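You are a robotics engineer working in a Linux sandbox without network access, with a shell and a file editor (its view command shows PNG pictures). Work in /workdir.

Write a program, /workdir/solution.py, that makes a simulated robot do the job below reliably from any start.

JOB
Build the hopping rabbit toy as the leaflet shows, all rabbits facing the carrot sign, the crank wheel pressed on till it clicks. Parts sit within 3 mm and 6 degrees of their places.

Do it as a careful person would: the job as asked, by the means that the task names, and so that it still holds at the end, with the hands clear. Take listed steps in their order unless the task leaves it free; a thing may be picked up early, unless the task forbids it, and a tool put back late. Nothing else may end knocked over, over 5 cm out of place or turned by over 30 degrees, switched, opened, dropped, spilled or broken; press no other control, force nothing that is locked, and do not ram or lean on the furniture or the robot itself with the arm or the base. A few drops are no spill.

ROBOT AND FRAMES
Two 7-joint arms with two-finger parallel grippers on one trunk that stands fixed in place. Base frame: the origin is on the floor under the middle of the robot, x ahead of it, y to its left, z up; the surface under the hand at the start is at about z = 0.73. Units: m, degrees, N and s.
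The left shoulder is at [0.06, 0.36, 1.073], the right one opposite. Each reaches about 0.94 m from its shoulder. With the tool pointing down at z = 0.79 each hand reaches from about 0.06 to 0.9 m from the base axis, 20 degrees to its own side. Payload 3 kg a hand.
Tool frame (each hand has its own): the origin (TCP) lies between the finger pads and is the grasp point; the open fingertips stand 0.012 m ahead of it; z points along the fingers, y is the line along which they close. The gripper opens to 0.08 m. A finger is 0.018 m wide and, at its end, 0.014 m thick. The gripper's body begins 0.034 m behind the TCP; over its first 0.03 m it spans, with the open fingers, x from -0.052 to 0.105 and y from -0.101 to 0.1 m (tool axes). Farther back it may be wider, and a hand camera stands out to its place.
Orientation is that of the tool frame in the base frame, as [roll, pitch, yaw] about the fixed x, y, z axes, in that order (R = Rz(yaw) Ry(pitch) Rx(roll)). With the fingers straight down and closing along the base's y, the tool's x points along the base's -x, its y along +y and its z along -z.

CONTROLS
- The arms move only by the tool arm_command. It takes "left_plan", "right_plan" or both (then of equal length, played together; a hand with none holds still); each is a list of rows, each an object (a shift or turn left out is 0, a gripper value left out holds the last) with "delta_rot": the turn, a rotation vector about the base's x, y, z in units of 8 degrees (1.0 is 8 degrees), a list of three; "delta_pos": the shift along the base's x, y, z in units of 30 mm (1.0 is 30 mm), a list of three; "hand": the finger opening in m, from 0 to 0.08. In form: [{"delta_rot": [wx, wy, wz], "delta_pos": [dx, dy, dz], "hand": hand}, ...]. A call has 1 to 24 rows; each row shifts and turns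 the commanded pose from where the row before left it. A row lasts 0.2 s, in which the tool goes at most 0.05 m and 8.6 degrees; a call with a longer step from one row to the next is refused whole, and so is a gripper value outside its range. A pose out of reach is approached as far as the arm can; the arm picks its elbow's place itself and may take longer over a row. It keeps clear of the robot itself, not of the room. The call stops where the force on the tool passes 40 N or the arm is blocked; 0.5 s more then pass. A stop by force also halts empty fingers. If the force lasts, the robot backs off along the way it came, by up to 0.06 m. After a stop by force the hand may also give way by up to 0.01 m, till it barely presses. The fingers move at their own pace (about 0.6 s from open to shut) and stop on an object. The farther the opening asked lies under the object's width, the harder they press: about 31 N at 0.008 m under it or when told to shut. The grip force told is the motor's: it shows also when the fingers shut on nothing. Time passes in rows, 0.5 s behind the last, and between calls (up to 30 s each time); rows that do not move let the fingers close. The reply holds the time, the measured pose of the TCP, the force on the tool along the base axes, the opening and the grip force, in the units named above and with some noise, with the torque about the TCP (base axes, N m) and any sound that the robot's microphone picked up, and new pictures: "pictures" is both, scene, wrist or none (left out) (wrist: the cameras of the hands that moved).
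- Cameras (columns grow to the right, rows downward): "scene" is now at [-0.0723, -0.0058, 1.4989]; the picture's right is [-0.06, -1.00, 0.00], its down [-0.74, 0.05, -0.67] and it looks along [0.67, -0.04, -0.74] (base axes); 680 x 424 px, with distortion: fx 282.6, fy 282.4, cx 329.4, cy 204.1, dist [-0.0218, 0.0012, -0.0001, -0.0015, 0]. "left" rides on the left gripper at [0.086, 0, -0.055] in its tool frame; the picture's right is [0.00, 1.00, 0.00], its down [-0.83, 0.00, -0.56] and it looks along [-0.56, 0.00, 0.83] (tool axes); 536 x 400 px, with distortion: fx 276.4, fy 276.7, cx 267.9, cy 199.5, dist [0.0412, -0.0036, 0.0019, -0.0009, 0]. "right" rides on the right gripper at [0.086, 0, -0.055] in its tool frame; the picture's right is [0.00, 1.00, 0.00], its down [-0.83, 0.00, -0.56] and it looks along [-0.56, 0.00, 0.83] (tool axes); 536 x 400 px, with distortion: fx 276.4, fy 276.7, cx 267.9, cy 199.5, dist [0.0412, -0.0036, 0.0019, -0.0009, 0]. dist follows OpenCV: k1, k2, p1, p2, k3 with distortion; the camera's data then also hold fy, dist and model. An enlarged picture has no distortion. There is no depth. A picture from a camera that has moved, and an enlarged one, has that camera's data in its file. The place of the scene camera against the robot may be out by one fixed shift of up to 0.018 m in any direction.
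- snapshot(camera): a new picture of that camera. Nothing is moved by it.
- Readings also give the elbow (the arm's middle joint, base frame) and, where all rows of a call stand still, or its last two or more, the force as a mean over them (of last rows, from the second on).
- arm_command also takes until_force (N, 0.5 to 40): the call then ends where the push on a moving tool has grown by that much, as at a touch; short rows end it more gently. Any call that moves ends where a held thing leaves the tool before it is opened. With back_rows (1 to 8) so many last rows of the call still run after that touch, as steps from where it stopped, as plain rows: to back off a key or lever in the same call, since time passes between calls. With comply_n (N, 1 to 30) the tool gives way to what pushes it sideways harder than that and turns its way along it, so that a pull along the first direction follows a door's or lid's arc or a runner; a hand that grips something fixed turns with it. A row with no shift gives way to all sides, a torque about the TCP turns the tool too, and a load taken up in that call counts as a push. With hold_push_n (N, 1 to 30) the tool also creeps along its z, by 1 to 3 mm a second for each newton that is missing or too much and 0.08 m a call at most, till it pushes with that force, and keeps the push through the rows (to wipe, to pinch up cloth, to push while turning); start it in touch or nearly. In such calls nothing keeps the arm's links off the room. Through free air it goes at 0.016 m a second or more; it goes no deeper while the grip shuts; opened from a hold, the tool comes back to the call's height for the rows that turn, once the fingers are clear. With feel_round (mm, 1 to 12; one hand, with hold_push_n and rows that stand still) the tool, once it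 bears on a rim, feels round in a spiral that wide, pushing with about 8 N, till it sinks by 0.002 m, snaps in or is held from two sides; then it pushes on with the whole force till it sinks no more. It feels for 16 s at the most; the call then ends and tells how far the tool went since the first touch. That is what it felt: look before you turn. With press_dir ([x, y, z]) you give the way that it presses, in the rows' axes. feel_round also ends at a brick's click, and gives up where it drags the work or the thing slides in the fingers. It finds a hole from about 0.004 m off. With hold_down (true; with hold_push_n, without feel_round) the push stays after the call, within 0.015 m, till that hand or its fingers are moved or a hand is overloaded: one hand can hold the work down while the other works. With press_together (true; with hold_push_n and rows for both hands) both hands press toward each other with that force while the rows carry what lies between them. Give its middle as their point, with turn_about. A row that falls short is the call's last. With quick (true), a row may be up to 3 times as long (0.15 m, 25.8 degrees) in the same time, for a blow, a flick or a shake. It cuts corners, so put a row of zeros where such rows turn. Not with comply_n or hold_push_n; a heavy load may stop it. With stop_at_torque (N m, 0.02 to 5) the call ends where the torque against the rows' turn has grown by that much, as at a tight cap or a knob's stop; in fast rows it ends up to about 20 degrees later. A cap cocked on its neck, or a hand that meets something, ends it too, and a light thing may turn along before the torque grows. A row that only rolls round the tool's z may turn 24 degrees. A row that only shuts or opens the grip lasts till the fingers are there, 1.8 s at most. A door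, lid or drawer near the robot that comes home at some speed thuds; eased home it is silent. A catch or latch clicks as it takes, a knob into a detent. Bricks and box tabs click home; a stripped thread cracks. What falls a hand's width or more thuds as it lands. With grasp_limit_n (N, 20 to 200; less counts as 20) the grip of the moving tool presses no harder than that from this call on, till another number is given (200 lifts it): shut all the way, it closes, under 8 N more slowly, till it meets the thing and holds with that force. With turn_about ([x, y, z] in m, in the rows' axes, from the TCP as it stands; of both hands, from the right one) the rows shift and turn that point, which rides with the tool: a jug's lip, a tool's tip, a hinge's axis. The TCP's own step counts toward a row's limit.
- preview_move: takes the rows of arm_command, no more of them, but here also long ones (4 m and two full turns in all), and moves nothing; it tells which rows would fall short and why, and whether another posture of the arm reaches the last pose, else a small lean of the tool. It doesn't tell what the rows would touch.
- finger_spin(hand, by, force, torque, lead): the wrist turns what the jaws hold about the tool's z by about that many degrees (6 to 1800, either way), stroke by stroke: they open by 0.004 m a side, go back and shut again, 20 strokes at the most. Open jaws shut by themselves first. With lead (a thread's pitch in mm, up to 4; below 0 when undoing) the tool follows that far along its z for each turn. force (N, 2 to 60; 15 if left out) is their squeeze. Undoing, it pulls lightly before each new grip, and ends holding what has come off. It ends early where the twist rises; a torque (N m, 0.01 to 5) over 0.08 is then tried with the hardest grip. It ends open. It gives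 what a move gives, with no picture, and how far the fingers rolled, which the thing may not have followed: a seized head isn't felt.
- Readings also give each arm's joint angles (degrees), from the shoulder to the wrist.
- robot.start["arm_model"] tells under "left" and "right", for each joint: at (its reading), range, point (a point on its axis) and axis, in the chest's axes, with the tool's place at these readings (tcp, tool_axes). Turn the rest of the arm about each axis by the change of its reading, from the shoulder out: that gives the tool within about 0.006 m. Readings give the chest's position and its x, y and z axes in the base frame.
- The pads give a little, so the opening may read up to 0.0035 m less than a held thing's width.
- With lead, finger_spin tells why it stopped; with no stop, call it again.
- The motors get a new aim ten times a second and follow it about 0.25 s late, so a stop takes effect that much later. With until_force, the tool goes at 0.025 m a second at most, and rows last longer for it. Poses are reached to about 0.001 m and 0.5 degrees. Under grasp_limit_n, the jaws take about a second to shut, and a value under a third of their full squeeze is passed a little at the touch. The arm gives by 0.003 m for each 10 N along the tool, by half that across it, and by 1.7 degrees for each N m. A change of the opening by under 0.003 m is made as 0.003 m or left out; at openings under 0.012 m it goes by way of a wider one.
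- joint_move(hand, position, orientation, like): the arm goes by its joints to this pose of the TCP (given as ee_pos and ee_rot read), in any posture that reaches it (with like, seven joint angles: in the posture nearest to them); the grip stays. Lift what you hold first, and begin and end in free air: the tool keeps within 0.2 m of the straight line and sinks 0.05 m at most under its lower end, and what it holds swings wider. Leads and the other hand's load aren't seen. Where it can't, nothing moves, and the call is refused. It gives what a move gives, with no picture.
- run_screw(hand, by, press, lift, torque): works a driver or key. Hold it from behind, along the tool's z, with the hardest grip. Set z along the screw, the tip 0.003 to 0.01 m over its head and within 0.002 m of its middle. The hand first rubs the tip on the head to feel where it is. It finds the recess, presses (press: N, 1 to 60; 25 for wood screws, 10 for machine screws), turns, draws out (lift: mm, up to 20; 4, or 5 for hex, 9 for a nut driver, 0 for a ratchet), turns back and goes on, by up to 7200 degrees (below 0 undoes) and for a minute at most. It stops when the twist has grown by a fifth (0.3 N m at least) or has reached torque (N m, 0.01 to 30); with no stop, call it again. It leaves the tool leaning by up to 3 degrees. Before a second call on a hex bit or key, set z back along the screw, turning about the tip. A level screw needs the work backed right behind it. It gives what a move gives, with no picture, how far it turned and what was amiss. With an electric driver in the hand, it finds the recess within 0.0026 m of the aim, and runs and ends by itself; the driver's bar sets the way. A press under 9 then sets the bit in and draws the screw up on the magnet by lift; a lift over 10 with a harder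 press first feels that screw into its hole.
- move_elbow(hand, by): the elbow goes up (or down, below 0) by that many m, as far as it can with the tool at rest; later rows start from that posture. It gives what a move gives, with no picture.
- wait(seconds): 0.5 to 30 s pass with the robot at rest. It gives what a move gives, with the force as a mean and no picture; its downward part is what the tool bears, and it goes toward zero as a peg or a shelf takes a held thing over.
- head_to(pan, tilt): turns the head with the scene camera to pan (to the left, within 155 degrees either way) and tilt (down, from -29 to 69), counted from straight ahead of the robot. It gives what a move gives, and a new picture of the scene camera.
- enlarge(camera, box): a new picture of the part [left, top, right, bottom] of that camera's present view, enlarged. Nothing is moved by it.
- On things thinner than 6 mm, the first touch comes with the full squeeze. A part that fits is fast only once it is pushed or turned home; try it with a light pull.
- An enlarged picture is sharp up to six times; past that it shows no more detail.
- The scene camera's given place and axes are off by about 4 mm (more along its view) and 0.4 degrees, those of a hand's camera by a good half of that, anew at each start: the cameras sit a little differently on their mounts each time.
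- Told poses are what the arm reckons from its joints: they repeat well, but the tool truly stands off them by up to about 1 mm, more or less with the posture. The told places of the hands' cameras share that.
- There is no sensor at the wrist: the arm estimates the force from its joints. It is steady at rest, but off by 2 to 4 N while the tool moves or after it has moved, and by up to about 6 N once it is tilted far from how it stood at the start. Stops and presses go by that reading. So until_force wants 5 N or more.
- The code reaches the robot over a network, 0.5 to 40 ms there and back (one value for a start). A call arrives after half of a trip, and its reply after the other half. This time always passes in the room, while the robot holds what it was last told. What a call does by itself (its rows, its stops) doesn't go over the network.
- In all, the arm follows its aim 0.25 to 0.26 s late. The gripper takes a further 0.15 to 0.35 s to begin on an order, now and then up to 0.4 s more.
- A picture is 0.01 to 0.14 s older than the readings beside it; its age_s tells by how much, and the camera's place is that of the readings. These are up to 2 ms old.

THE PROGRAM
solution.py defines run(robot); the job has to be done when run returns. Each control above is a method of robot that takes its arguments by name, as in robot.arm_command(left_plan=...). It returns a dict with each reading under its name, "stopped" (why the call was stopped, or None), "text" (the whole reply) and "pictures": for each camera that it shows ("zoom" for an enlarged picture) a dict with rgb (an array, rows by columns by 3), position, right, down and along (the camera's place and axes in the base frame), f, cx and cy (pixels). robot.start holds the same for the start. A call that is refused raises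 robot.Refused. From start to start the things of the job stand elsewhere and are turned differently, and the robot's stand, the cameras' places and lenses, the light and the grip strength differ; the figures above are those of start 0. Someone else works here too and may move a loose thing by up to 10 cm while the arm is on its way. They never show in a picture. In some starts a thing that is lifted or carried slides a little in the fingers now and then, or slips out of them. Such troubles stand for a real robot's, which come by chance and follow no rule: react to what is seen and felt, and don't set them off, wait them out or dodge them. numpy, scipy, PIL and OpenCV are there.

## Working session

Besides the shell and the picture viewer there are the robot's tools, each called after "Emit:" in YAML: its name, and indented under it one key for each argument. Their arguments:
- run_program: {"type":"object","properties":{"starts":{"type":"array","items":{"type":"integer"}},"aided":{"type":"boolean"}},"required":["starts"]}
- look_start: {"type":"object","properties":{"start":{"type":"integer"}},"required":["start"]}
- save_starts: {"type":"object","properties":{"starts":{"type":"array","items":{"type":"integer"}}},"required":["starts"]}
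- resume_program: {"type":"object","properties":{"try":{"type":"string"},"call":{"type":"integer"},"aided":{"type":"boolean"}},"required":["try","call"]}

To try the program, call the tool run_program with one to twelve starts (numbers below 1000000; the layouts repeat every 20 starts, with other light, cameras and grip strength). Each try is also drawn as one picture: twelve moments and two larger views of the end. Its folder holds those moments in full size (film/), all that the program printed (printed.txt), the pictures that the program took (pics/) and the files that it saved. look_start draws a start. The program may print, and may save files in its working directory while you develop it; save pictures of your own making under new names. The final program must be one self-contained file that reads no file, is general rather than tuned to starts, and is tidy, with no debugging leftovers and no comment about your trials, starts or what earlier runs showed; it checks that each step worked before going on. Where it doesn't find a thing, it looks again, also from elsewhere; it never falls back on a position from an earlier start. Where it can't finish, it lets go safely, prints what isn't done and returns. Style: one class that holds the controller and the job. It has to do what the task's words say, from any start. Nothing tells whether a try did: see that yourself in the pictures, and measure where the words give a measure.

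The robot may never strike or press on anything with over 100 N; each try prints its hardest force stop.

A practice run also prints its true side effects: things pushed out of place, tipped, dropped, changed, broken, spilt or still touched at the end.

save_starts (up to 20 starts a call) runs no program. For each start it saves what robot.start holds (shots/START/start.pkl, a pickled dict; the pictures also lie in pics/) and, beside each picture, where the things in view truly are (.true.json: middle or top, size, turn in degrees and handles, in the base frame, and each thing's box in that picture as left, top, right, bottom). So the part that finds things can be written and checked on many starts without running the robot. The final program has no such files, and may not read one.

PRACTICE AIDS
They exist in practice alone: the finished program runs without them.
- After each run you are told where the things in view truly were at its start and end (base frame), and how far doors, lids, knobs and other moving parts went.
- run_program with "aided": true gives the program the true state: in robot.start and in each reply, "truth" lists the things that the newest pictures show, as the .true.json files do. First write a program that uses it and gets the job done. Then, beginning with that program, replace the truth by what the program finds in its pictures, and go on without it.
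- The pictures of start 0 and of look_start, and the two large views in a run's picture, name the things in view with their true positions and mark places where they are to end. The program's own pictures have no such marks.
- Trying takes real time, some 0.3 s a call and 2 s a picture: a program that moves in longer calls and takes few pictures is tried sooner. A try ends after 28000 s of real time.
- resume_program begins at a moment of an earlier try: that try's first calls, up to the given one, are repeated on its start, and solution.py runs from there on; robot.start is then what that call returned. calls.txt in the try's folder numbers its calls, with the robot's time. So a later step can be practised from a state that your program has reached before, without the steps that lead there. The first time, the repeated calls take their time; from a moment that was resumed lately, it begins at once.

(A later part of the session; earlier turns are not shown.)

View /workdir/pics/t.png

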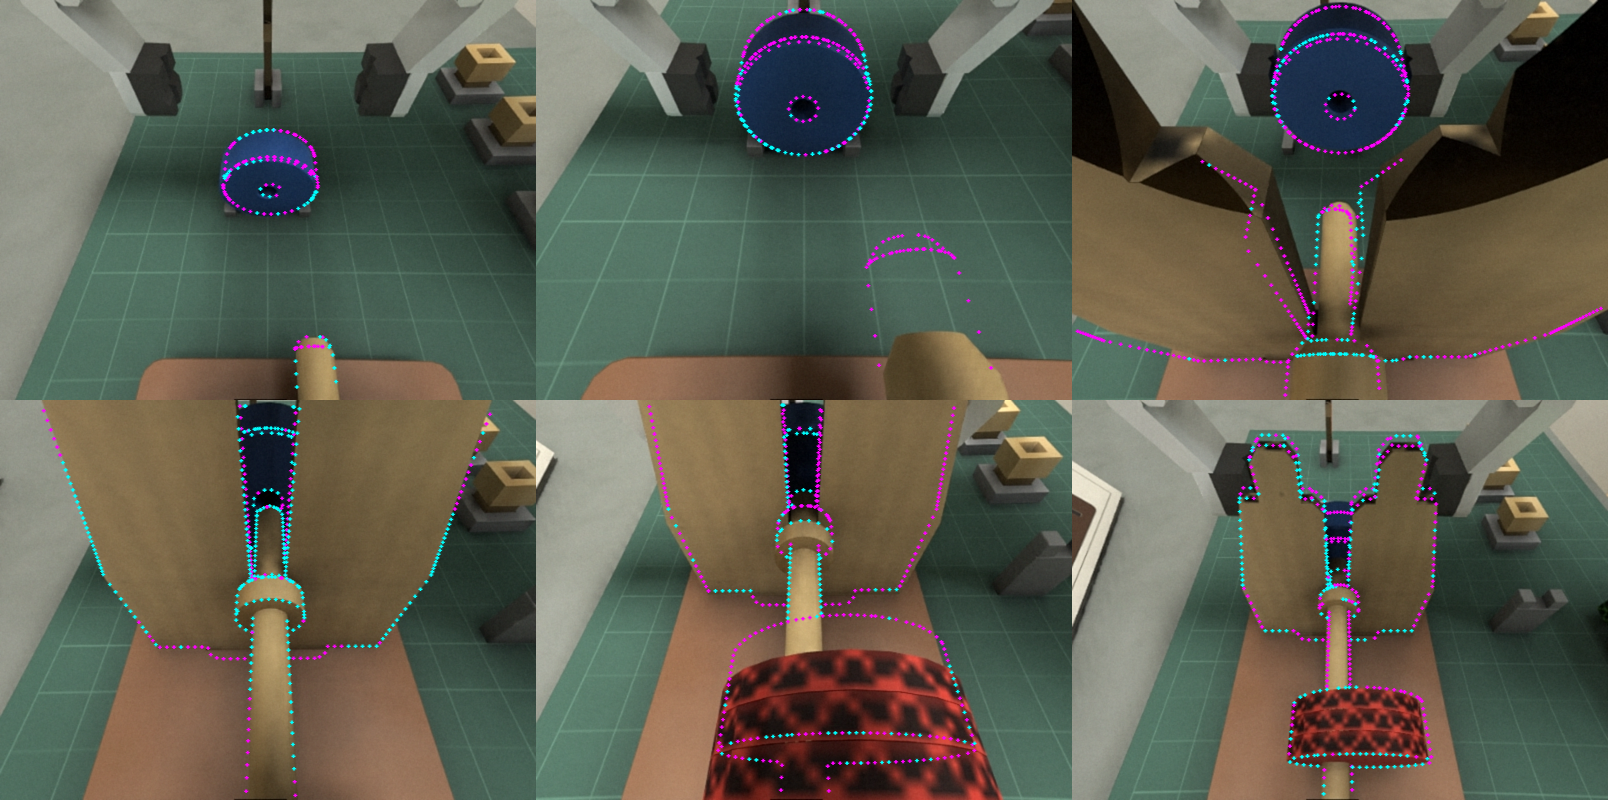

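View /workdir/runs/015_start0/film.png

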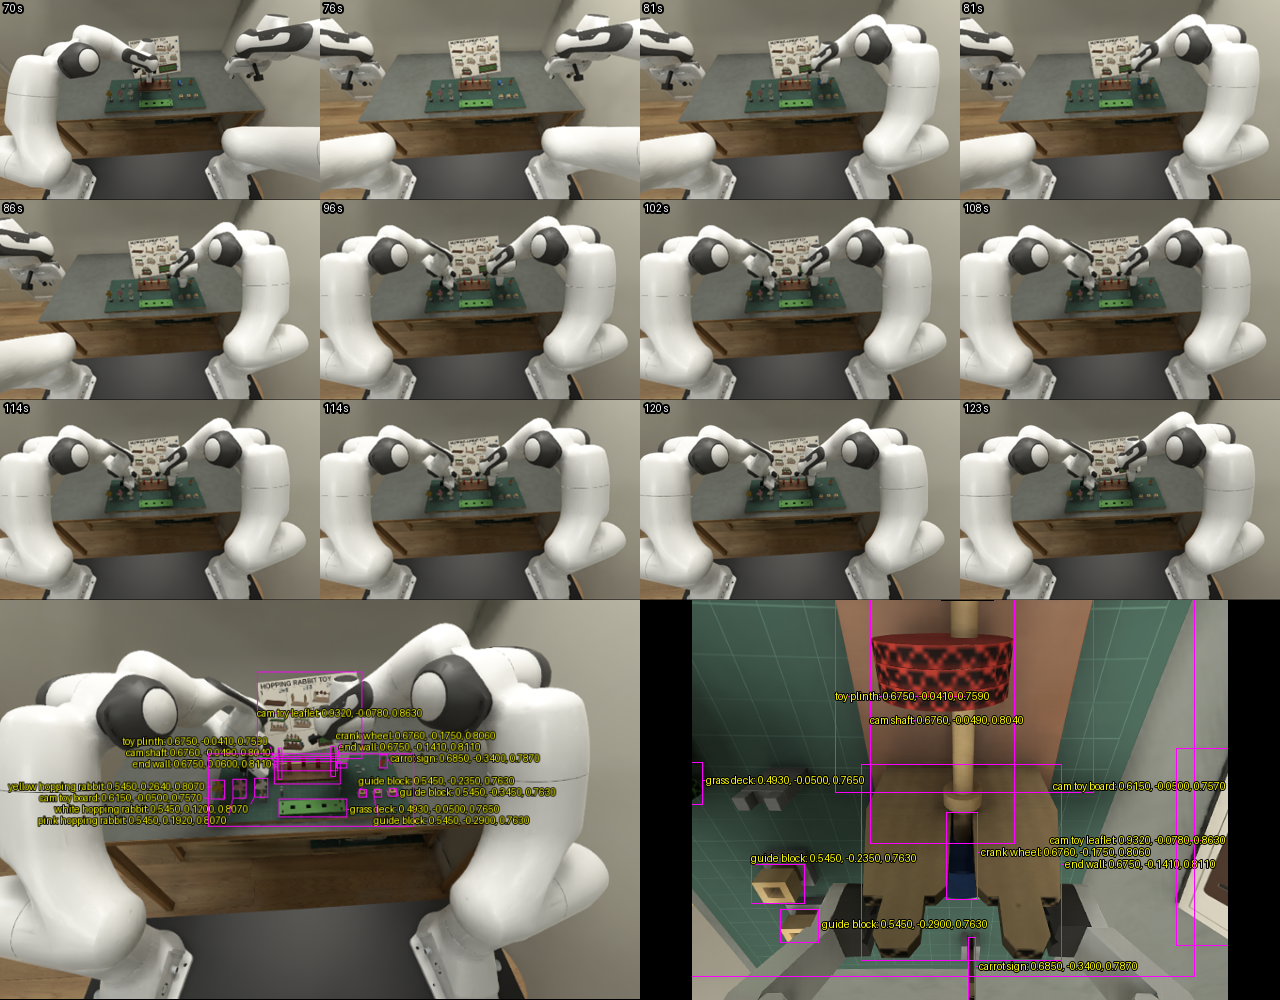

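```bash
cd /workdir && cat mk.sh && wc -l src/*.py dev/*.py && cat src/10_geom.py src/20_kit.py
```

```text
#!/bin/bash
# mk.sh final | mk.sh 'python settings' [extra file]
cd /workdir
if [ "$1" = final ]; then cat src/*.py > solution.py; else cat src/*.py dev/hook.py $2 > solution.py; echo "$1" >> solution.py; fi
python -c "import ast;ast.parse(open('solution.py').read())"
  197 src/10_geom.py
  106 src/20_kit.py
  204 src/30_vision.py
  269 src/40_job.py
   51 dev/base.py
   67 dev/calgrid.py
    9 dev/cat.py
   19 dev/e1.py
   12 dev/e2.py
   47 dev/e3.py
   13 dev/e4.py
   33 dev/e5.py
   39 dev/e6.py
   23 dev/e7.py
   21 dev/e8.py
   76 dev/hook.py
   18 dev/m1.py
   25 dev/m2.py
   29 dev/m3.py
   44 dev/meas1.py
   27 dev/meas2.py
   13 dev/mont.py
   52 dev/pfit.py
   17 dev/rect.py
    9 dev/t1.py
   15 dev/t2.py
   18 dev/t3.py
    8 dev/t4.py
   22 dev/util.py
   23 dev/vis.py
   10 dev/vv.py
   21 dev/x1.py
   20 dev/zoomchk.py
 1557 total
"""Builds the hopping rabbit toy.

Every part is known by its shape. Its pose is found by fitting the shape's edges to
the cameras' pictures, in its holder, in the fingers and on the toy.

Lengths are in mm and angles in degrees. A pose is a 4 x 4 matrix. The axes of the mat,
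the toy and each upright part are: x away from the reader, y to the left, z up.
"""
from collections import namedtuple

import cv2
import numpy as np
from scipy.ndimage import gaussian_filter1d
from scipy.spatial.transform import Rotation


# ---------------------------------------------------------------- poses

def shift(x=0.0, y=0.0, z=0.0):
    pose = np.eye(4)
    pose[:3, 3] = x, y, z
    return pose


def turn(x=0.0, y=0.0, z=0.0):
    """The turn by this rotation vector."""
    pose = np.eye(4)
    pose[:3, :3] = Rotation.from_rotvec([x, y, z], degrees=True).as_matrix()
    return pose


def step(six):
    return shift(*six[:3]) @ turn(*six[3:])


def inverse(pose):
    back = np.eye(4)
    back[:3, :3] = pose[:3, :3].T
    back[:3, 3] = -pose[:3, :3].T @ pose[:3, 3]
    return back


def rotation_vector(matrix):
    return Rotation.from_matrix(matrix[:3, :3]).as_rotvec(degrees=True)


def offset(pose, origin):
    """Shift and turn of a pose in the axes of another, as six numbers."""
    relative = inverse(origin) @ pose
    return np.r_[relative[:3, 3], rotation_vector(relative)]


def carry(pose, points):
    return points @ pose[:3, :3].T + pose[:3, 3]


def unit(vectors):
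    return vectors / np.maximum(np.linalg.norm(vectors, axis=-1, keepdims=True), 1e-9)


def heading(pose):
    return np.degrees(np.arctan2(pose[1, 0] - pose[0, 1], pose[0, 0] + pose[1, 1]))


def levelled(pose):
    return shift(*pose[:3, 3]) @ turn(z=heading(pose))


def raised(pose, height):
    return shift(z=height) @ pose


def aimed(yaw, lean=0.0):
    """A tool that points down, leaning away from its camera, which at yaw 0 is on the robot's side."""
    return turn(z=yaw) @ turn(y=-lean) @ np.diag([-1.0, 1.0, -1.0, 1.0])


# ---------------------------------------------------------------- shapes

Prism = namedtuple("Prism", "rings low high frame taper centre radius")
Shape = namedtuple("Shape", "prisms ends normals sharp corners")

ALONG_Z = np.eye(4)
ALONG_Y = np.array([[-1.0, 0, 0, 0], [0, 0, 1, 0], [0, 1, 0, 0], [0, 0, 0, 1]])
ALONG_X = np.array([[0.0, 0, 1, 0], [1, 0, 0, 0], [0, 1, 0, 0], [0, 0, 0, 1]])


def rectangle(width, height, u=0.0, v=0.0):
    return np.array([[-1, -1], [1, -1], [1, 1], [-1, 1]]) * [width / 2, height / 2] + [u, v]


def circle(radius, u=0.0, v=0.0, sides=32):
    angles = np.arange(sides) * 2 * np.pi / sides
    return radius * np.c_[np.cos(angles), np.sin(angles)] + [u, v]


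def rounded(width, height, radius):
    arcs = np.radians(np.arange(4)[:, None] * 90 + 180 + np.linspace(0, 90, 5))
    middles = rectangle(width - 2 * radius, height - 2 * radius)[:, None]
    return (middles + radius * np.stack([np.cos(arcs), np.sin(arcs)], -1)).reshape(-1, 2)


def mirrored(right_half):
    half = np.array(right_half, float)
    return np.vstack([half, half[half[:, 0] > 0][::-1] * [-1, 1]])


def prism(outline, low, high, frame=ALONG_Z, holes=(), taper=(1.0, 1.0)):
    """An anticlockwise outline drawn out from low to high along the frame's z."""
    outline = np.array(outline, float)
    middle = (outline.min(0) + outline.max(0)) / 2
    radius = np.hypot(np.linalg.norm(outline - middle, axis=1).max(), (high - low) / 2)
    centre = carry(frame, np.r_[middle, (low + high) / 2])
    return Prism([outline] + [hole[::-1] for hole in holes], low, high, frame, taper, centre, radius)


def block(x, y, z):
    return prism(rectangle(x[1] - x[0], y[1] - y[0], np.mean(x), np.mean(y)), *z)


def prism_edges(body):
    """Each edge as its ends, the normals of its two faces, and whether it is a crease."""
    edges = []
    up = np.array([0.0, 0.0, 1.0])
    for index, ring in enumerate(body.rings):
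        middle = ring.mean(0)
        low, high = (np.c_[middle + (ring - middle) * (1 if index else scale), np.full(len(ring), z)]
                     for scale, z in zip(body.taper, (body.low, body.high)))
        sides = unit(np.cross(np.roll(low, -1, 0) - low, high - low))
        for i, side in enumerate(sides):
            j = (i + 1) % len(ring)
            edges.append((low[i], low[j], -up, -up if index else side, True))
            edges.append((high[i], high[j], up, up if index else side, True))
            if index == 0:
                edges.append((low[i], high[i], sides[i - 1], side, sides[i - 1] @ side < 0.87))
    spin = body.frame[:3, :3]
    return [(carry(body.frame, np.array([a, b])), np.array([spin @ m, spin @ n]), crease)
            for a, b, m, n, crease in edges]


def shape(*prisms, lines=None):
    """Prisms as one rigid thing; with lines, these stand for its edges."""
    if lines is None:
        edges = [edge for body in prisms for edge in prism_edges(body)]
    else:
        edges = [(np.array(line, float), np.zeros((2, 3)), True) for line in lines]
    ends, normals, sharp = (np.array(column) for column in zip(*edges))
    return Shape(prisms, ends, normals, sharp, np.unique(ends.reshape(-1, 3).round(2), axis=0))


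def joined(*placed):
    """The (shape, pose) pairs as one shape."""
    prisms = [body._replace(frame=pose @ body.frame, centre=carry(pose, body.centre))
              for thing, pose in placed for body in thing.prisms]
    return Shape(prisms, np.vstack([carry(pose, thing.ends) for thing, pose in placed]),
                 np.vstack([thing.normals @ pose[:3, :3].T for thing, pose in placed]),
                 np.concatenate([thing.sharp for thing, _ in placed]),
                 np.vstack([carry(pose, thing.corners) for thing, pose in placed]))


def hidden_by(body, points, eye):
    """Which of the points the prism hides from the eye (all in the prism's frame)."""
    ray = eye - points
    rise = np.where(np.abs(ray[:, 2]) < 1e-9, 1e-9, ray[:, 2])
    caps = np.sort((np.array([[body.low], [body.high]]) - points[:, 2]) / rise, axis=0)
    enter, leave = np.maximum(caps[0], 0.3 / np.linalg.norm(ray, axis=1)), np.minimum(caps[1], 1.0)
    start = (points + ray * enter[:, None])[:, None, :2]
    run = (ray * (leave - enter)[:, None])[:, None, :2]
    middle = body.rings[0].mean(0)
    rings = [middle + (body.rings[0] - middle) * min(body.taper)] + body.rings[1:]
    corner = np.vstack(rings)
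    side = np.vstack([np.roll(ring, -1, 0) for ring in rings]) - corner
    gap = corner - start
    cross = run[..., 0] * side[:, 1] - run[..., 1] * side[:, 0]
    cross = np.where(np.abs(cross) < 1e-12, 1e-12, cross)
    on_ray = (gap[..., 0] * side[:, 1] - gap[..., 1] * side[:, 0]) / cross
    on_side = (gap[..., 0] * run[..., 1] - gap[..., 1] * run[..., 0]) / cross
    crossing = (on_ray > 0) & (on_side >= 0) & (on_side < 1)
    return (leave > enter) & ((crossing & (on_ray < 1)).any(1) | (crossing.sum(1) % 2 == 1))


def in_sight(points, eye, scene):
    """Which points the eye sees past the scene's (shape, pose) pairs."""
    seen = np.ones(len(points), bool)
    ray = unit(points - eye)
    reach = np.linalg.norm(points - eye, axis=1)
    for thing, pose in scene:
        for body in thing.prisms:
            centre = carry(pose, body.centre) - eye
            depth = ray @ centre
            near = seen & (centre @ centre - depth ** 2 < body.radius ** 2) & (depth - body.radius < reach)
            if near.any():
                back = inverse(pose @ body.frame)
                seen[near] = ~hidden_by(body, carry(back, points[near]), carry(back, eye))
    return seen


# ---------------------------------------------------------------- the kit

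WALL_Y = 100.0
CAM_Y = (66.0, 12.0, -42.0)
CARROT_Y = -82.0
CAM_RADIUS = 20.0
CAM_CENTRES = ((0.0, -7.0), (6.06, 3.5), (-6.06, 3.5))

PLINTH = shape(prism(rounded(100, 250, 6), 0, 18, holes=[rectangle(44.5, 5.5, 0, y) for y in (WALL_Y, -WALL_Y)]))
WALL = shape(prism(mirrored([
    (19.5, 0), (22, 3.5), (22, 11), (40, 11), (40, 51), (29, 93), (23, 93), (23, 104.5), (20.5, 108),
    (13.5, 108), (11, 104.5), (11, 93), (7.8, 93), (4.3, 89), (4.3, 45)]), -2.5, 2.5, ALONG_Y))
SHAFT = shape(
    prism(circle(4), -126, -124, ALONG_Y, taper=(0.68, 1)),
    prism(circle(4), -124, 110.5, ALONG_Y),
    prism(circle(4), 110.5, 112, ALONG_Y, taper=(1, 0.68)),
    prism(circle(8), 88, 94.1, ALONG_Y),
    prism(circle(8), 94.1, 96.4, ALONG_Y, taper=(1, 0.76)),
    prism(circle(8), -94.1, -88, ALONG_Y),
    prism(circle(8), -96.4, -94.1, ALONG_Y, taper=(0.76, 1)),
    *[prism(circle(CAM_RADIUS, -x, z), y - 7.5, y + 7.5, ALONG_Y) for y, (x, z) in zip(CAM_Y, CAM_CENTRES)])
CRANK = shape(
    prism(circle(21.5, sides=48), -0.8, 0, ALONG_Y, holes=[circle(4.75)], taper=(1, 0.963)),
    prism(circle(21.5, sides=48), -16.2, -0.8, ALONG_Y),
    prism(circle(21.5, sides=48), -17, -16.2, ALONG_Y, taper=(0.963, 1)),
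    prism(circle(5, 0, -13.7), -38.5, -17, ALONG_Y))
DECK = shape(prism(rounded(58, 228, 4.3), 0, 10, holes=(
    [rectangle(12.6, 5.6, x, y) for x in (17, -17) for y in (WALL_Y, -WALL_Y)]
    + [rectangle(16.4, 16.4, 0, y) for y in CAM_Y] + [rectangle(5.4, 10.4, 0, CARROT_Y)])))
GUIDE = shape(
    prism(rectangle(16, 16), 0, 2.5, taper=(13 / 16, 1)),
    prism(rectangle(16, 16), 2.5, 14),
    prism(rectangle(22, 22), 14, 26, holes=[rectangle(11.4, 11.4)]))
RABBIT = shape(
    prism(rectangle(8, 8), 0, 2.5, taper=(0.68, 1)),
    prism(rectangle(8, 8), 2.5, 70),
    prism([(-16, 62), (9.5, 62), (12, 63.5), (15.5, 66.5), (19, 65.5), (22, 67), (23.3, 70), (22.3, 73), (19, 74.7),
           (17.5, 80), (13.5, 85), (8, 88), (-1.5, 89.3), (-3.2, 94.5), (0.5, 101), (2.2, 108), (2, 112), (0, 113.3),
           (-3.5, 111), (-6.5, 106.3), (-8.5, 112), (-11, 114), (-13, 111.5), (-14, 105), (-13, 96.2), (-18, 94),
           (-21.5, 90.5), (-22.5, 87), (-21, 83), (-17, 80.3), (-12.6, 79.8), (-13, 74), (-11.5, 68.2), (-16, 68),
           (-18, 66.5), (-18, 63.5)], -2.5, 2.5, ALONG_X))
CARROT = shape(prism(mirrored([
    (3, 0), (5, 3), (5, 13), (6.5, 13), (10.5, 44), (8, 52), (4, 52), (11, 70), (4, 65), (0, 74)]), -2.5, 2.5, ALONG_X))
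MAT = shape(block((-160, 160), (-350, 350), (-20, 0)))
HOLDERS = shape(
    *[block((48, 92), (y + side * 5.3 - 2.5, y + side * 5.3 + 2.5), (0, 10)) for y in (190, 245) for side in (1, -1)],
    *[block((-81, -59), (y - 11, y + 11), (0, 22)) for y in (170, 242, 314)],
    *[block((-86, -54), (y - 16, y + 16), (0, 8)) for y in (-185, -240, -295)],
    *[block((-56, -34), (y - 4, y + 4), (0, 26)) for y in (104, -104)],
    *[block((x - 3, x + 3), (y - 4, y + 4), (26, 34)) for x in (-53, -37) for y in (104, -104)],
    *[block((x - 2.5, x + 2.5), (-302, -278), (0, 12)) for x in (64.7, 75.3)],
    *[block((x - 3, x + 3), (-207, -189), (0, 5)) for x in (51, 89)])

Grip = namedtuple("Grip", "side point yaw leans")
Part = namedtuple("Part", "shape home seat parent depth width grips")
WALL_GRIPS = [Grip("left", (-17, 0, 79), 0, (0, 15)), Grip("right", (-17, 0, 79), 0, (0, 35))]
GUIDE_GRIPS = [Grip(side, (0, 0, 24), 0, (0, 30)) for side in ("right", "left")]
RABBIT_GRIPS = [Grip("left", (0, -2, 83), -90, (15, 45))]
PARTS = {
    "plinth": Part(PLINTH, (60, 0, 0), (0, 0, 0), None, 0, 100, []),
    "right wall": Part(WALL, (70, 190, 0), (0, -WALL_Y, 7), "plinth", 11, 5, WALL_GRIPS),
    "left wall": Part(WALL, (70, 245, 0), (0, WALL_Y, 7), "plinth", 11, 5, WALL_GRIPS),
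    "cam shaft": Part(SHAFT, (-45, 0, 30), (0, 0, 56), "plinth", 52, 8,
                      [Grip("left", (0, 39, 0), -90, (0, 0)), Grip("right", (0, -65, 0), 90, (0, 0))]),
    "crank wheel": Part(CRANK, (70, -189.5, 22), (0, -112, 56), "cam shaft", 14, 43,
                        [Grip("right", (0, -12, 0), -90, (0, 0))]),
    "deck": Part(DECK, (-122, 0, 10), (0, 0, 100), "plinth", 15, 58,
                 [Grip("left", (0, 35, 5), -90, (0, 0)), Grip("right", (0, -35, 5), 90, (0, 0))]),
    "left guide": Part(GUIDE, (-70, -185, 0), (0, CAM_Y[0], 96), "deck", 14, 22, GUIDE_GRIPS),
    "middle guide": Part(GUIDE, (-70, -240, 0), (0, CAM_Y[1], 96), "deck", 14, 22, GUIDE_GRIPS),
    "right guide": Part(GUIDE, (-70, -295, 0), (0, CAM_Y[2], 96), "deck", 14, 22, GUIDE_GRIPS),
    "yellow rabbit": Part(RABBIT, (-70, 314, 0), (0, CAM_Y[2], 79.3), "right guide", 43, 5, RABBIT_GRIPS),
    "pink rabbit": Part(RABBIT, (-70, 242, 0), (0, CAM_Y[1], 79.3), "middle guide", 43, 5, RABBIT_GRIPS),
    "white rabbit": Part(RABBIT, (-70, 170, 0), (0, CAM_Y[0], 69), "left guide", 53, 5, RABBIT_GRIPS),
    "carrot sign": Part(CARROT, (70, -290, 0), (0, CARROT_Y, 97), "deck", 13, 5,
                        [Grip("right", (0, 0, 44), 90, (30, 40))]),
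}
KIT = joined((MAT, np.eye(4)), *[(part.shape, shift(*part.home)) for part in PARTS.values()])


# ---------------------------------------------------------------- the hand

GROOVE = 3.7
HAND_UNDERSIDE = np.array(
    [(x, y, -34) for x in (-22, 22) for y in range(-100, 101, 25)]
    + [(x, y, z) for x, z in ((-52, -38), (74, -64), (92, -52), (111, -75)) for y in (-18, 18)], float)


def fingers(gap):
    """Both fingers, as far as they hide things from the hand's camera."""
    side_view = np.array([(0, 10.7), (0, -5.8), (7.5, -5.8), (8, -36), (36, -36), (16, -5), (15.5, 10.7)])
    finger = shape(prism(side_view + [gap / 2, 0], -10, 10, ALONG_X))
    return joined((finger, np.eye(4)), (finger, turn(z=180)))


def pad_edges(gap):
    """The edges of the black pads that the hand's camera sees best."""
    one = np.array([[(9, 9.75, -5.24), (9, 9.75, 9.96)], [(9, 1, 9.96), (9, 9.5, 9.96)],
                    [(-8.8, 1, -5.24), (-8.8, 6, -5.24)]]) + [0, gap / 2, 0]
    return shape(lines=np.vstack([one, one * [1, -1, 1]]))


def cube(centre, half):
    return centre + half * (np.indices((2, 2, 2)).reshape(3, -1).T * 2 - 1)
```

```bash
cd /workdir && cat src/30_vision.py
```

```text
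# ---------------------------------------------------------------- pictures

View = namedtuple("View", "image camera focal centre dist scene")
Fit = namedtuple("Fit", "pose match samples")


def told_camera(picture):
    camera = shift(*np.multiply(picture["position"], 1000))
    axes = np.stack([picture["right"], picture["down"], picture["along"]], 1)
    camera[:3, :3] = Rotation.from_matrix(axes).as_matrix()
    return camera


def as_view(picture, camera, scene=()):
    focal = np.array([picture["f"], picture.get("fy", picture["f"])])
    centre = np.array([picture["cx"], picture["cy"]]) - 0.5
    return View(picture["rgb"].astype(np.float32), camera, focal, centre, picture.get("dist", np.zeros(5)), scene)


def project(view, points):
    """Pixel coordinates and depths of points given in the base frame."""
    local = (points - view.camera[:3, 3]) @ view.camera[:3, :3]
    depth = np.maximum(local[..., 2], 1e-3)
    x, y = np.clip(local[..., 0] / depth, -2, 2), np.clip(local[..., 1] / depth, -2, 2)
    k1, k2, p1, p2, k3 = view.dist
    r = x * x + y * y
    bulge = 1 + r * (k1 + r * (k2 + r * k3))
    bent = np.stack([x * bulge + 2 * p1 * x * y + p2 * (r + 2 * x * x),
                     y * bulge + p1 * (r + 2 * y * y) + 2 * p2 * x * y], -1)
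    return bent * view.focal + view.centre, local[..., 2]


def in_frame(view, pixels, margin):
    height, width = view.image.shape[:2]
    return ((pixels > margin) & (pixels < np.array([width, height]) - 1 - margin)).all(-1)


def box_around(view, points, margin=16):
    """The part of the picture to enlarge for these points, or None if that gains nothing."""
    size = np.array(view.image.shape[1::-1])
    pixels = project(view, points)[0]
    low, high = np.maximum(pixels.min(0) - margin, 0), np.minimum(pixels.max(0) + margin, size)
    share = max(((high - low) / size).max(), 0.2)
    if share > 0.85 or (high <= low).any():
        return None
    corner = np.clip((low + high - share * size) / 2, 0, size - share * size)
    return [int(value) for value in np.r_[corner, corner + share * size]]


def sample(image, pixels):
    flat = pixels.reshape(len(pixels), -1, 2).astype(np.float32)
    values = cv2.remap(image, flat, None, cv2.INTER_LINEAR, borderMode=cv2.BORDER_REPLICATE)
    return values.reshape(*pixels.shape[:-1], -1)


def colour_at(view, points):
    return sample(view.image, project(view, points)[0])


def edge_points(thing, pose, view, others=(), spacing=7.0):
    """Points on the thing's visible edges (in its frame), and the edges' normals in the picture."""
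    eye = view.camera[:3, 3]
    sight = unit(carry(inverse(pose), eye) - thing.ends.mean(1))
    facing = np.einsum("efk,ek->ef", thing.normals, sight)
    front = facing >= 0
    drawn = (front[:, 0] != front[:, 1]) | (thing.sharp & (facing.min(1) >= 0))
    ends = thing.ends[drawn]
    pixels, depth = project(view, carry(pose, ends))
    length = np.linalg.norm(pixels[:, 1] - pixels[:, 0], axis=1) * (depth.max(1) > 10)
    total = np.r_[0, np.cumsum(np.minimum(length, 4000))]
    marks = np.arange(spacing / 2, total[-1], spacing)
    edge = np.searchsorted(total, marks) - 1
    part = (marks - total[edge]) / np.diff(total)[edge]
    run = ends[edge, 1] - ends[edge, 0]
    points = ends[edge, 0] + run * part[:, None]
    pixels, depth = project(view, carry(pose, points))
    keep = in_frame(view, pixels, 4) & (depth > 20)
    keep[keep] = in_sight(carry(pose, points[keep]), eye, [(thing, pose), *others, *view.scene])
    tangent = unit(project(view, carry(pose, points[keep] + 0.05 * unit(run[keep])))[0] - pixels[keep])
    return points[keep], tangent[:, ::-1] * [1, -1]


def edges_near(view, pixels, normals, span):
    """Along each normal the four best steps in colour: their distances and strengths."""
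    across = np.arange(-span - 3, span + 3.1, 0.5)
    along = np.linspace(-3, 3, 5)
    tangents = normals[:, ::-1] * [-1, 1]
    grid = (pixels[:, None, None] + across[:, None, None] * normals[:, None, None]
            + along[:, None] * tangents[:, None, None])
    slope = gaussian_filter1d(sample(view.image, grid).mean(2), 1.6, axis=1, order=1)
    strength = 2 * np.linalg.norm(slope, axis=2)
    before, here, after = strength[:, :-2], strength[:, 1:-1], strength[:, 2:]
    peaks = np.where((here > before) & (here >= after) & (here > 2.5), here, 0)
    place = across[1:-1] + 0.25 * (before - after) / np.minimum(before - 2 * here + after, -1e-6)
    best = np.argsort(-peaks / (1 + (across[1:-1] / span) ** 2), axis=1)[:, :4]
    return np.take_along_axis(place, best, 1), np.take_along_axis(peaks, best, 1)


def pixel_slopes(view, pose, points, normals):
    """How far the points move along their normals for a small shift and turn of the pose."""
    to_camera = inverse(view.camera) @ pose
    local = carry(to_camera, points)
    flat = normals * view.focal / local[:, 2:]
    push = np.c_[flat, -(flat * local[:, :2]).sum(1) / local[:, 2]] @ to_camera[:3, :3]
    return np.c_[push, np.radians(np.cross(points, push))]


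def best_change(slopes, place, trust, reach, stiffness, away):
    """The small change of pose that puts most points on an edge, out of many starting guesses."""
    likely = np.linalg.inv((slopes.T / reach ** 2) @ slopes * 12 / len(reach) + stiffness)
    changes = np.random.default_rng(0).standard_normal((32, 6)) @ np.linalg.cholesky(likely).T
    changes[0] = 0
    products = (slopes[:, :, None] * slopes[:, None]).reshape(-1, 36)
    for share in np.geomspace(0.3, 0.08, 8):
        scale = np.maximum(reach * share, 0.7)
        closeness = 1 / (1 + ((place - (changes @ slopes.T)[..., None]) / scale[:, None]) ** 2)
        pull = trust * closeness ** 2
        weight = pull.max(2) / (4 * scale ** 2)
        target = place[np.arange(len(place)), pull.argmax(2)]
        score = (trust * closeness).max(2).sum(1) / 4 - ((changes + away) @ stiffness * (changes + away)).sum(1)
        changes = np.linalg.solve((weight @ products).reshape(-1, 6, 6) + stiffness,
                                  ((weight * target) @ slopes - stiffness @ away)[..., None])[..., 0]
    return changes[score.argmax()]


def fit(thing, guess, views, spread, others=(), spans=(2.5, 0.8), prior=None):
    """Draws the thing's edges onto those in the views, from up to the spans away.

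    The spread tells how far the pose may be from the prior, in the prior's shifts and turns.
    """
    prior = guess if prior is None else prior
    pose, match, count = guess, 0.0, 0
    stiffness = np.diag(np.asarray(spread, float) ** -2.0)
    for span in spans:
        rows = []
        for view in views:
            points, normals = edge_points(thing, pose, view, others)
            if len(points):
                pixels, depth = project(view, carry(pose, points))
                reach = float(np.clip(span * view.focal[0] / np.median(depth), 2, 30))
                place, strength = edges_near(view, pixels, normals, reach)
                rows.append((pixel_slopes(view, pose, points, normals), place, strength, np.full(len(points), reach)))
        if not rows:
            return Fit(guess, 0.0, 0)
        slopes, place, strength, reach = (np.concatenate(column) for column in zip(*rows))
        change = best_change(slopes, place, strength / (strength + 6), reach, stiffness, offset(pose, prior))
        pose = pose @ step(change)
        miss = np.abs(place - (slopes @ change)[:, None])
        match, count = ((miss < 1.2) & (strength > 0)).any(1).mean(), len(miss)
    return Fit(pose, match, count)


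def edge_field(image):
    """Per pixel, the edge's normal as a doubled angle, of length 1 where the edge is plain."""
    light = cv2.GaussianBlur(np.sqrt(image + 10), (0, 0), 0.8)
    across, down = (cv2.Sobel(light, cv2.CV_32F, *order, scale=1 / 8) for order in ((1, 0), (0, 1)))
    parts = np.dstack([(across ** 2 - down ** 2).sum(2), (2 * across * down).sum(2), (across ** 2 + down ** 2).sum(2)])
    parts = cv2.GaussianBlur(parts, (0, 0), 0.8)
    return cv2.GaussianBlur(parts[..., :2] / (parts[..., 2:] + 0.15), (0, 0), 0.8)


def search(thing, guesses, view, reach, others=(), count=3):
    """The poses, shifted level from the guesses by up to reach, whose edges best meet the picture's."""
    field = cv2.copyMakeBorder(edge_field(view.image), 1, 1, 1, 1, cv2.BORDER_CONSTANT, value=0)
    found = []
    for guess in guesses:
        points, normals = edge_points(thing, guess, view, others, spacing=3.0)
        if len(points) < 8:
            continue
        some = np.unique(np.linspace(0, len(points) - 1, 140).astype(int))
        points, (across, down) = carry(guess, points[some]), normals[some].T
        pitch = max(2.0 * np.median(project(view, points)[1]) / view.focal[0], reach / 60)
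        line = np.arange(-(reach // pitch), reach // pitch + 1) * pitch
        shifts = np.stack([*np.meshgrid(line, line), np.zeros((len(line), len(line)))], -1).reshape(-1, 3)
        seen = sample(field, project(view, points + shifts[:, None])[0] + 1)
        score = (seen[..., 0] @ (across ** 2 - down ** 2) + seen[..., 1] @ (2 * across * down)) / len(points)
        grid = score.reshape(len(line), -1).astype(np.float32)
        peaks = np.flatnonzero(grid == cv2.dilate(grid, np.ones((5, 5))))
        found += [(score[i], shift(*shifts[i]) @ guess) for i in peaks[np.argsort(-score[peaks])[:count]]]
    return [pose for _, pose in sorted(found, key=lambda entry: -entry[0])[:count]]


def find_mat(view, height):
    """The rough pose of the green mat, with the brown plinth on its far half, and how well it agrees."""
    cell, origin = 10.0, np.array([-100.0, -1000.0])
    rows, columns = np.mgrid[:160, :200]
    pixels = project(view, np.dstack([origin[0] + rows * cell, origin[1] + columns * cell, 0 * rows + height]))[0]
    red, green, _ = np.moveaxis(sample(view.image, pixels), 2, 0)
    tint = np.where(in_frame(view, pixels, 0), (green - red) / (green + red + 10), np.nan)
    tint = np.nan_to_num(np.clip((tint - np.nanmedian(tint)) / 0.08 - 1, -1, 1), nan=-0.5).astype(np.float32)
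    best = -np.inf, None
    ahead, aside = np.mgrid[-45:46, -45:46] * cell
    for yaw in range(-180, 180, 3):
        x, y = np.moveaxis(np.dstack([ahead, aside]) @ turn(z=yaw)[:2, :2], 2, 0)
        mat, rim = (abs(x) < 160) & (abs(y) < 350), (abs(x) < 200) & (abs(y) < 390)
        plinth = (abs(x - 70) < 50) & (abs(y) < 125)
        pattern = (2.0 * mat - rim - 2.0 * plinth).astype(np.float32)
        agreement = cv2.matchTemplate(tint, pattern, cv2.TM_CCORR) / rim.sum()
        place = np.unravel_index(agreement.argmax(), agreement.shape)
        if agreement[place] > best[0]:
            best = agreement[place], shift(*(origin + (np.array(place) + 45) * cell), height) @ turn(z=yaw)
    return best[::-1]
```

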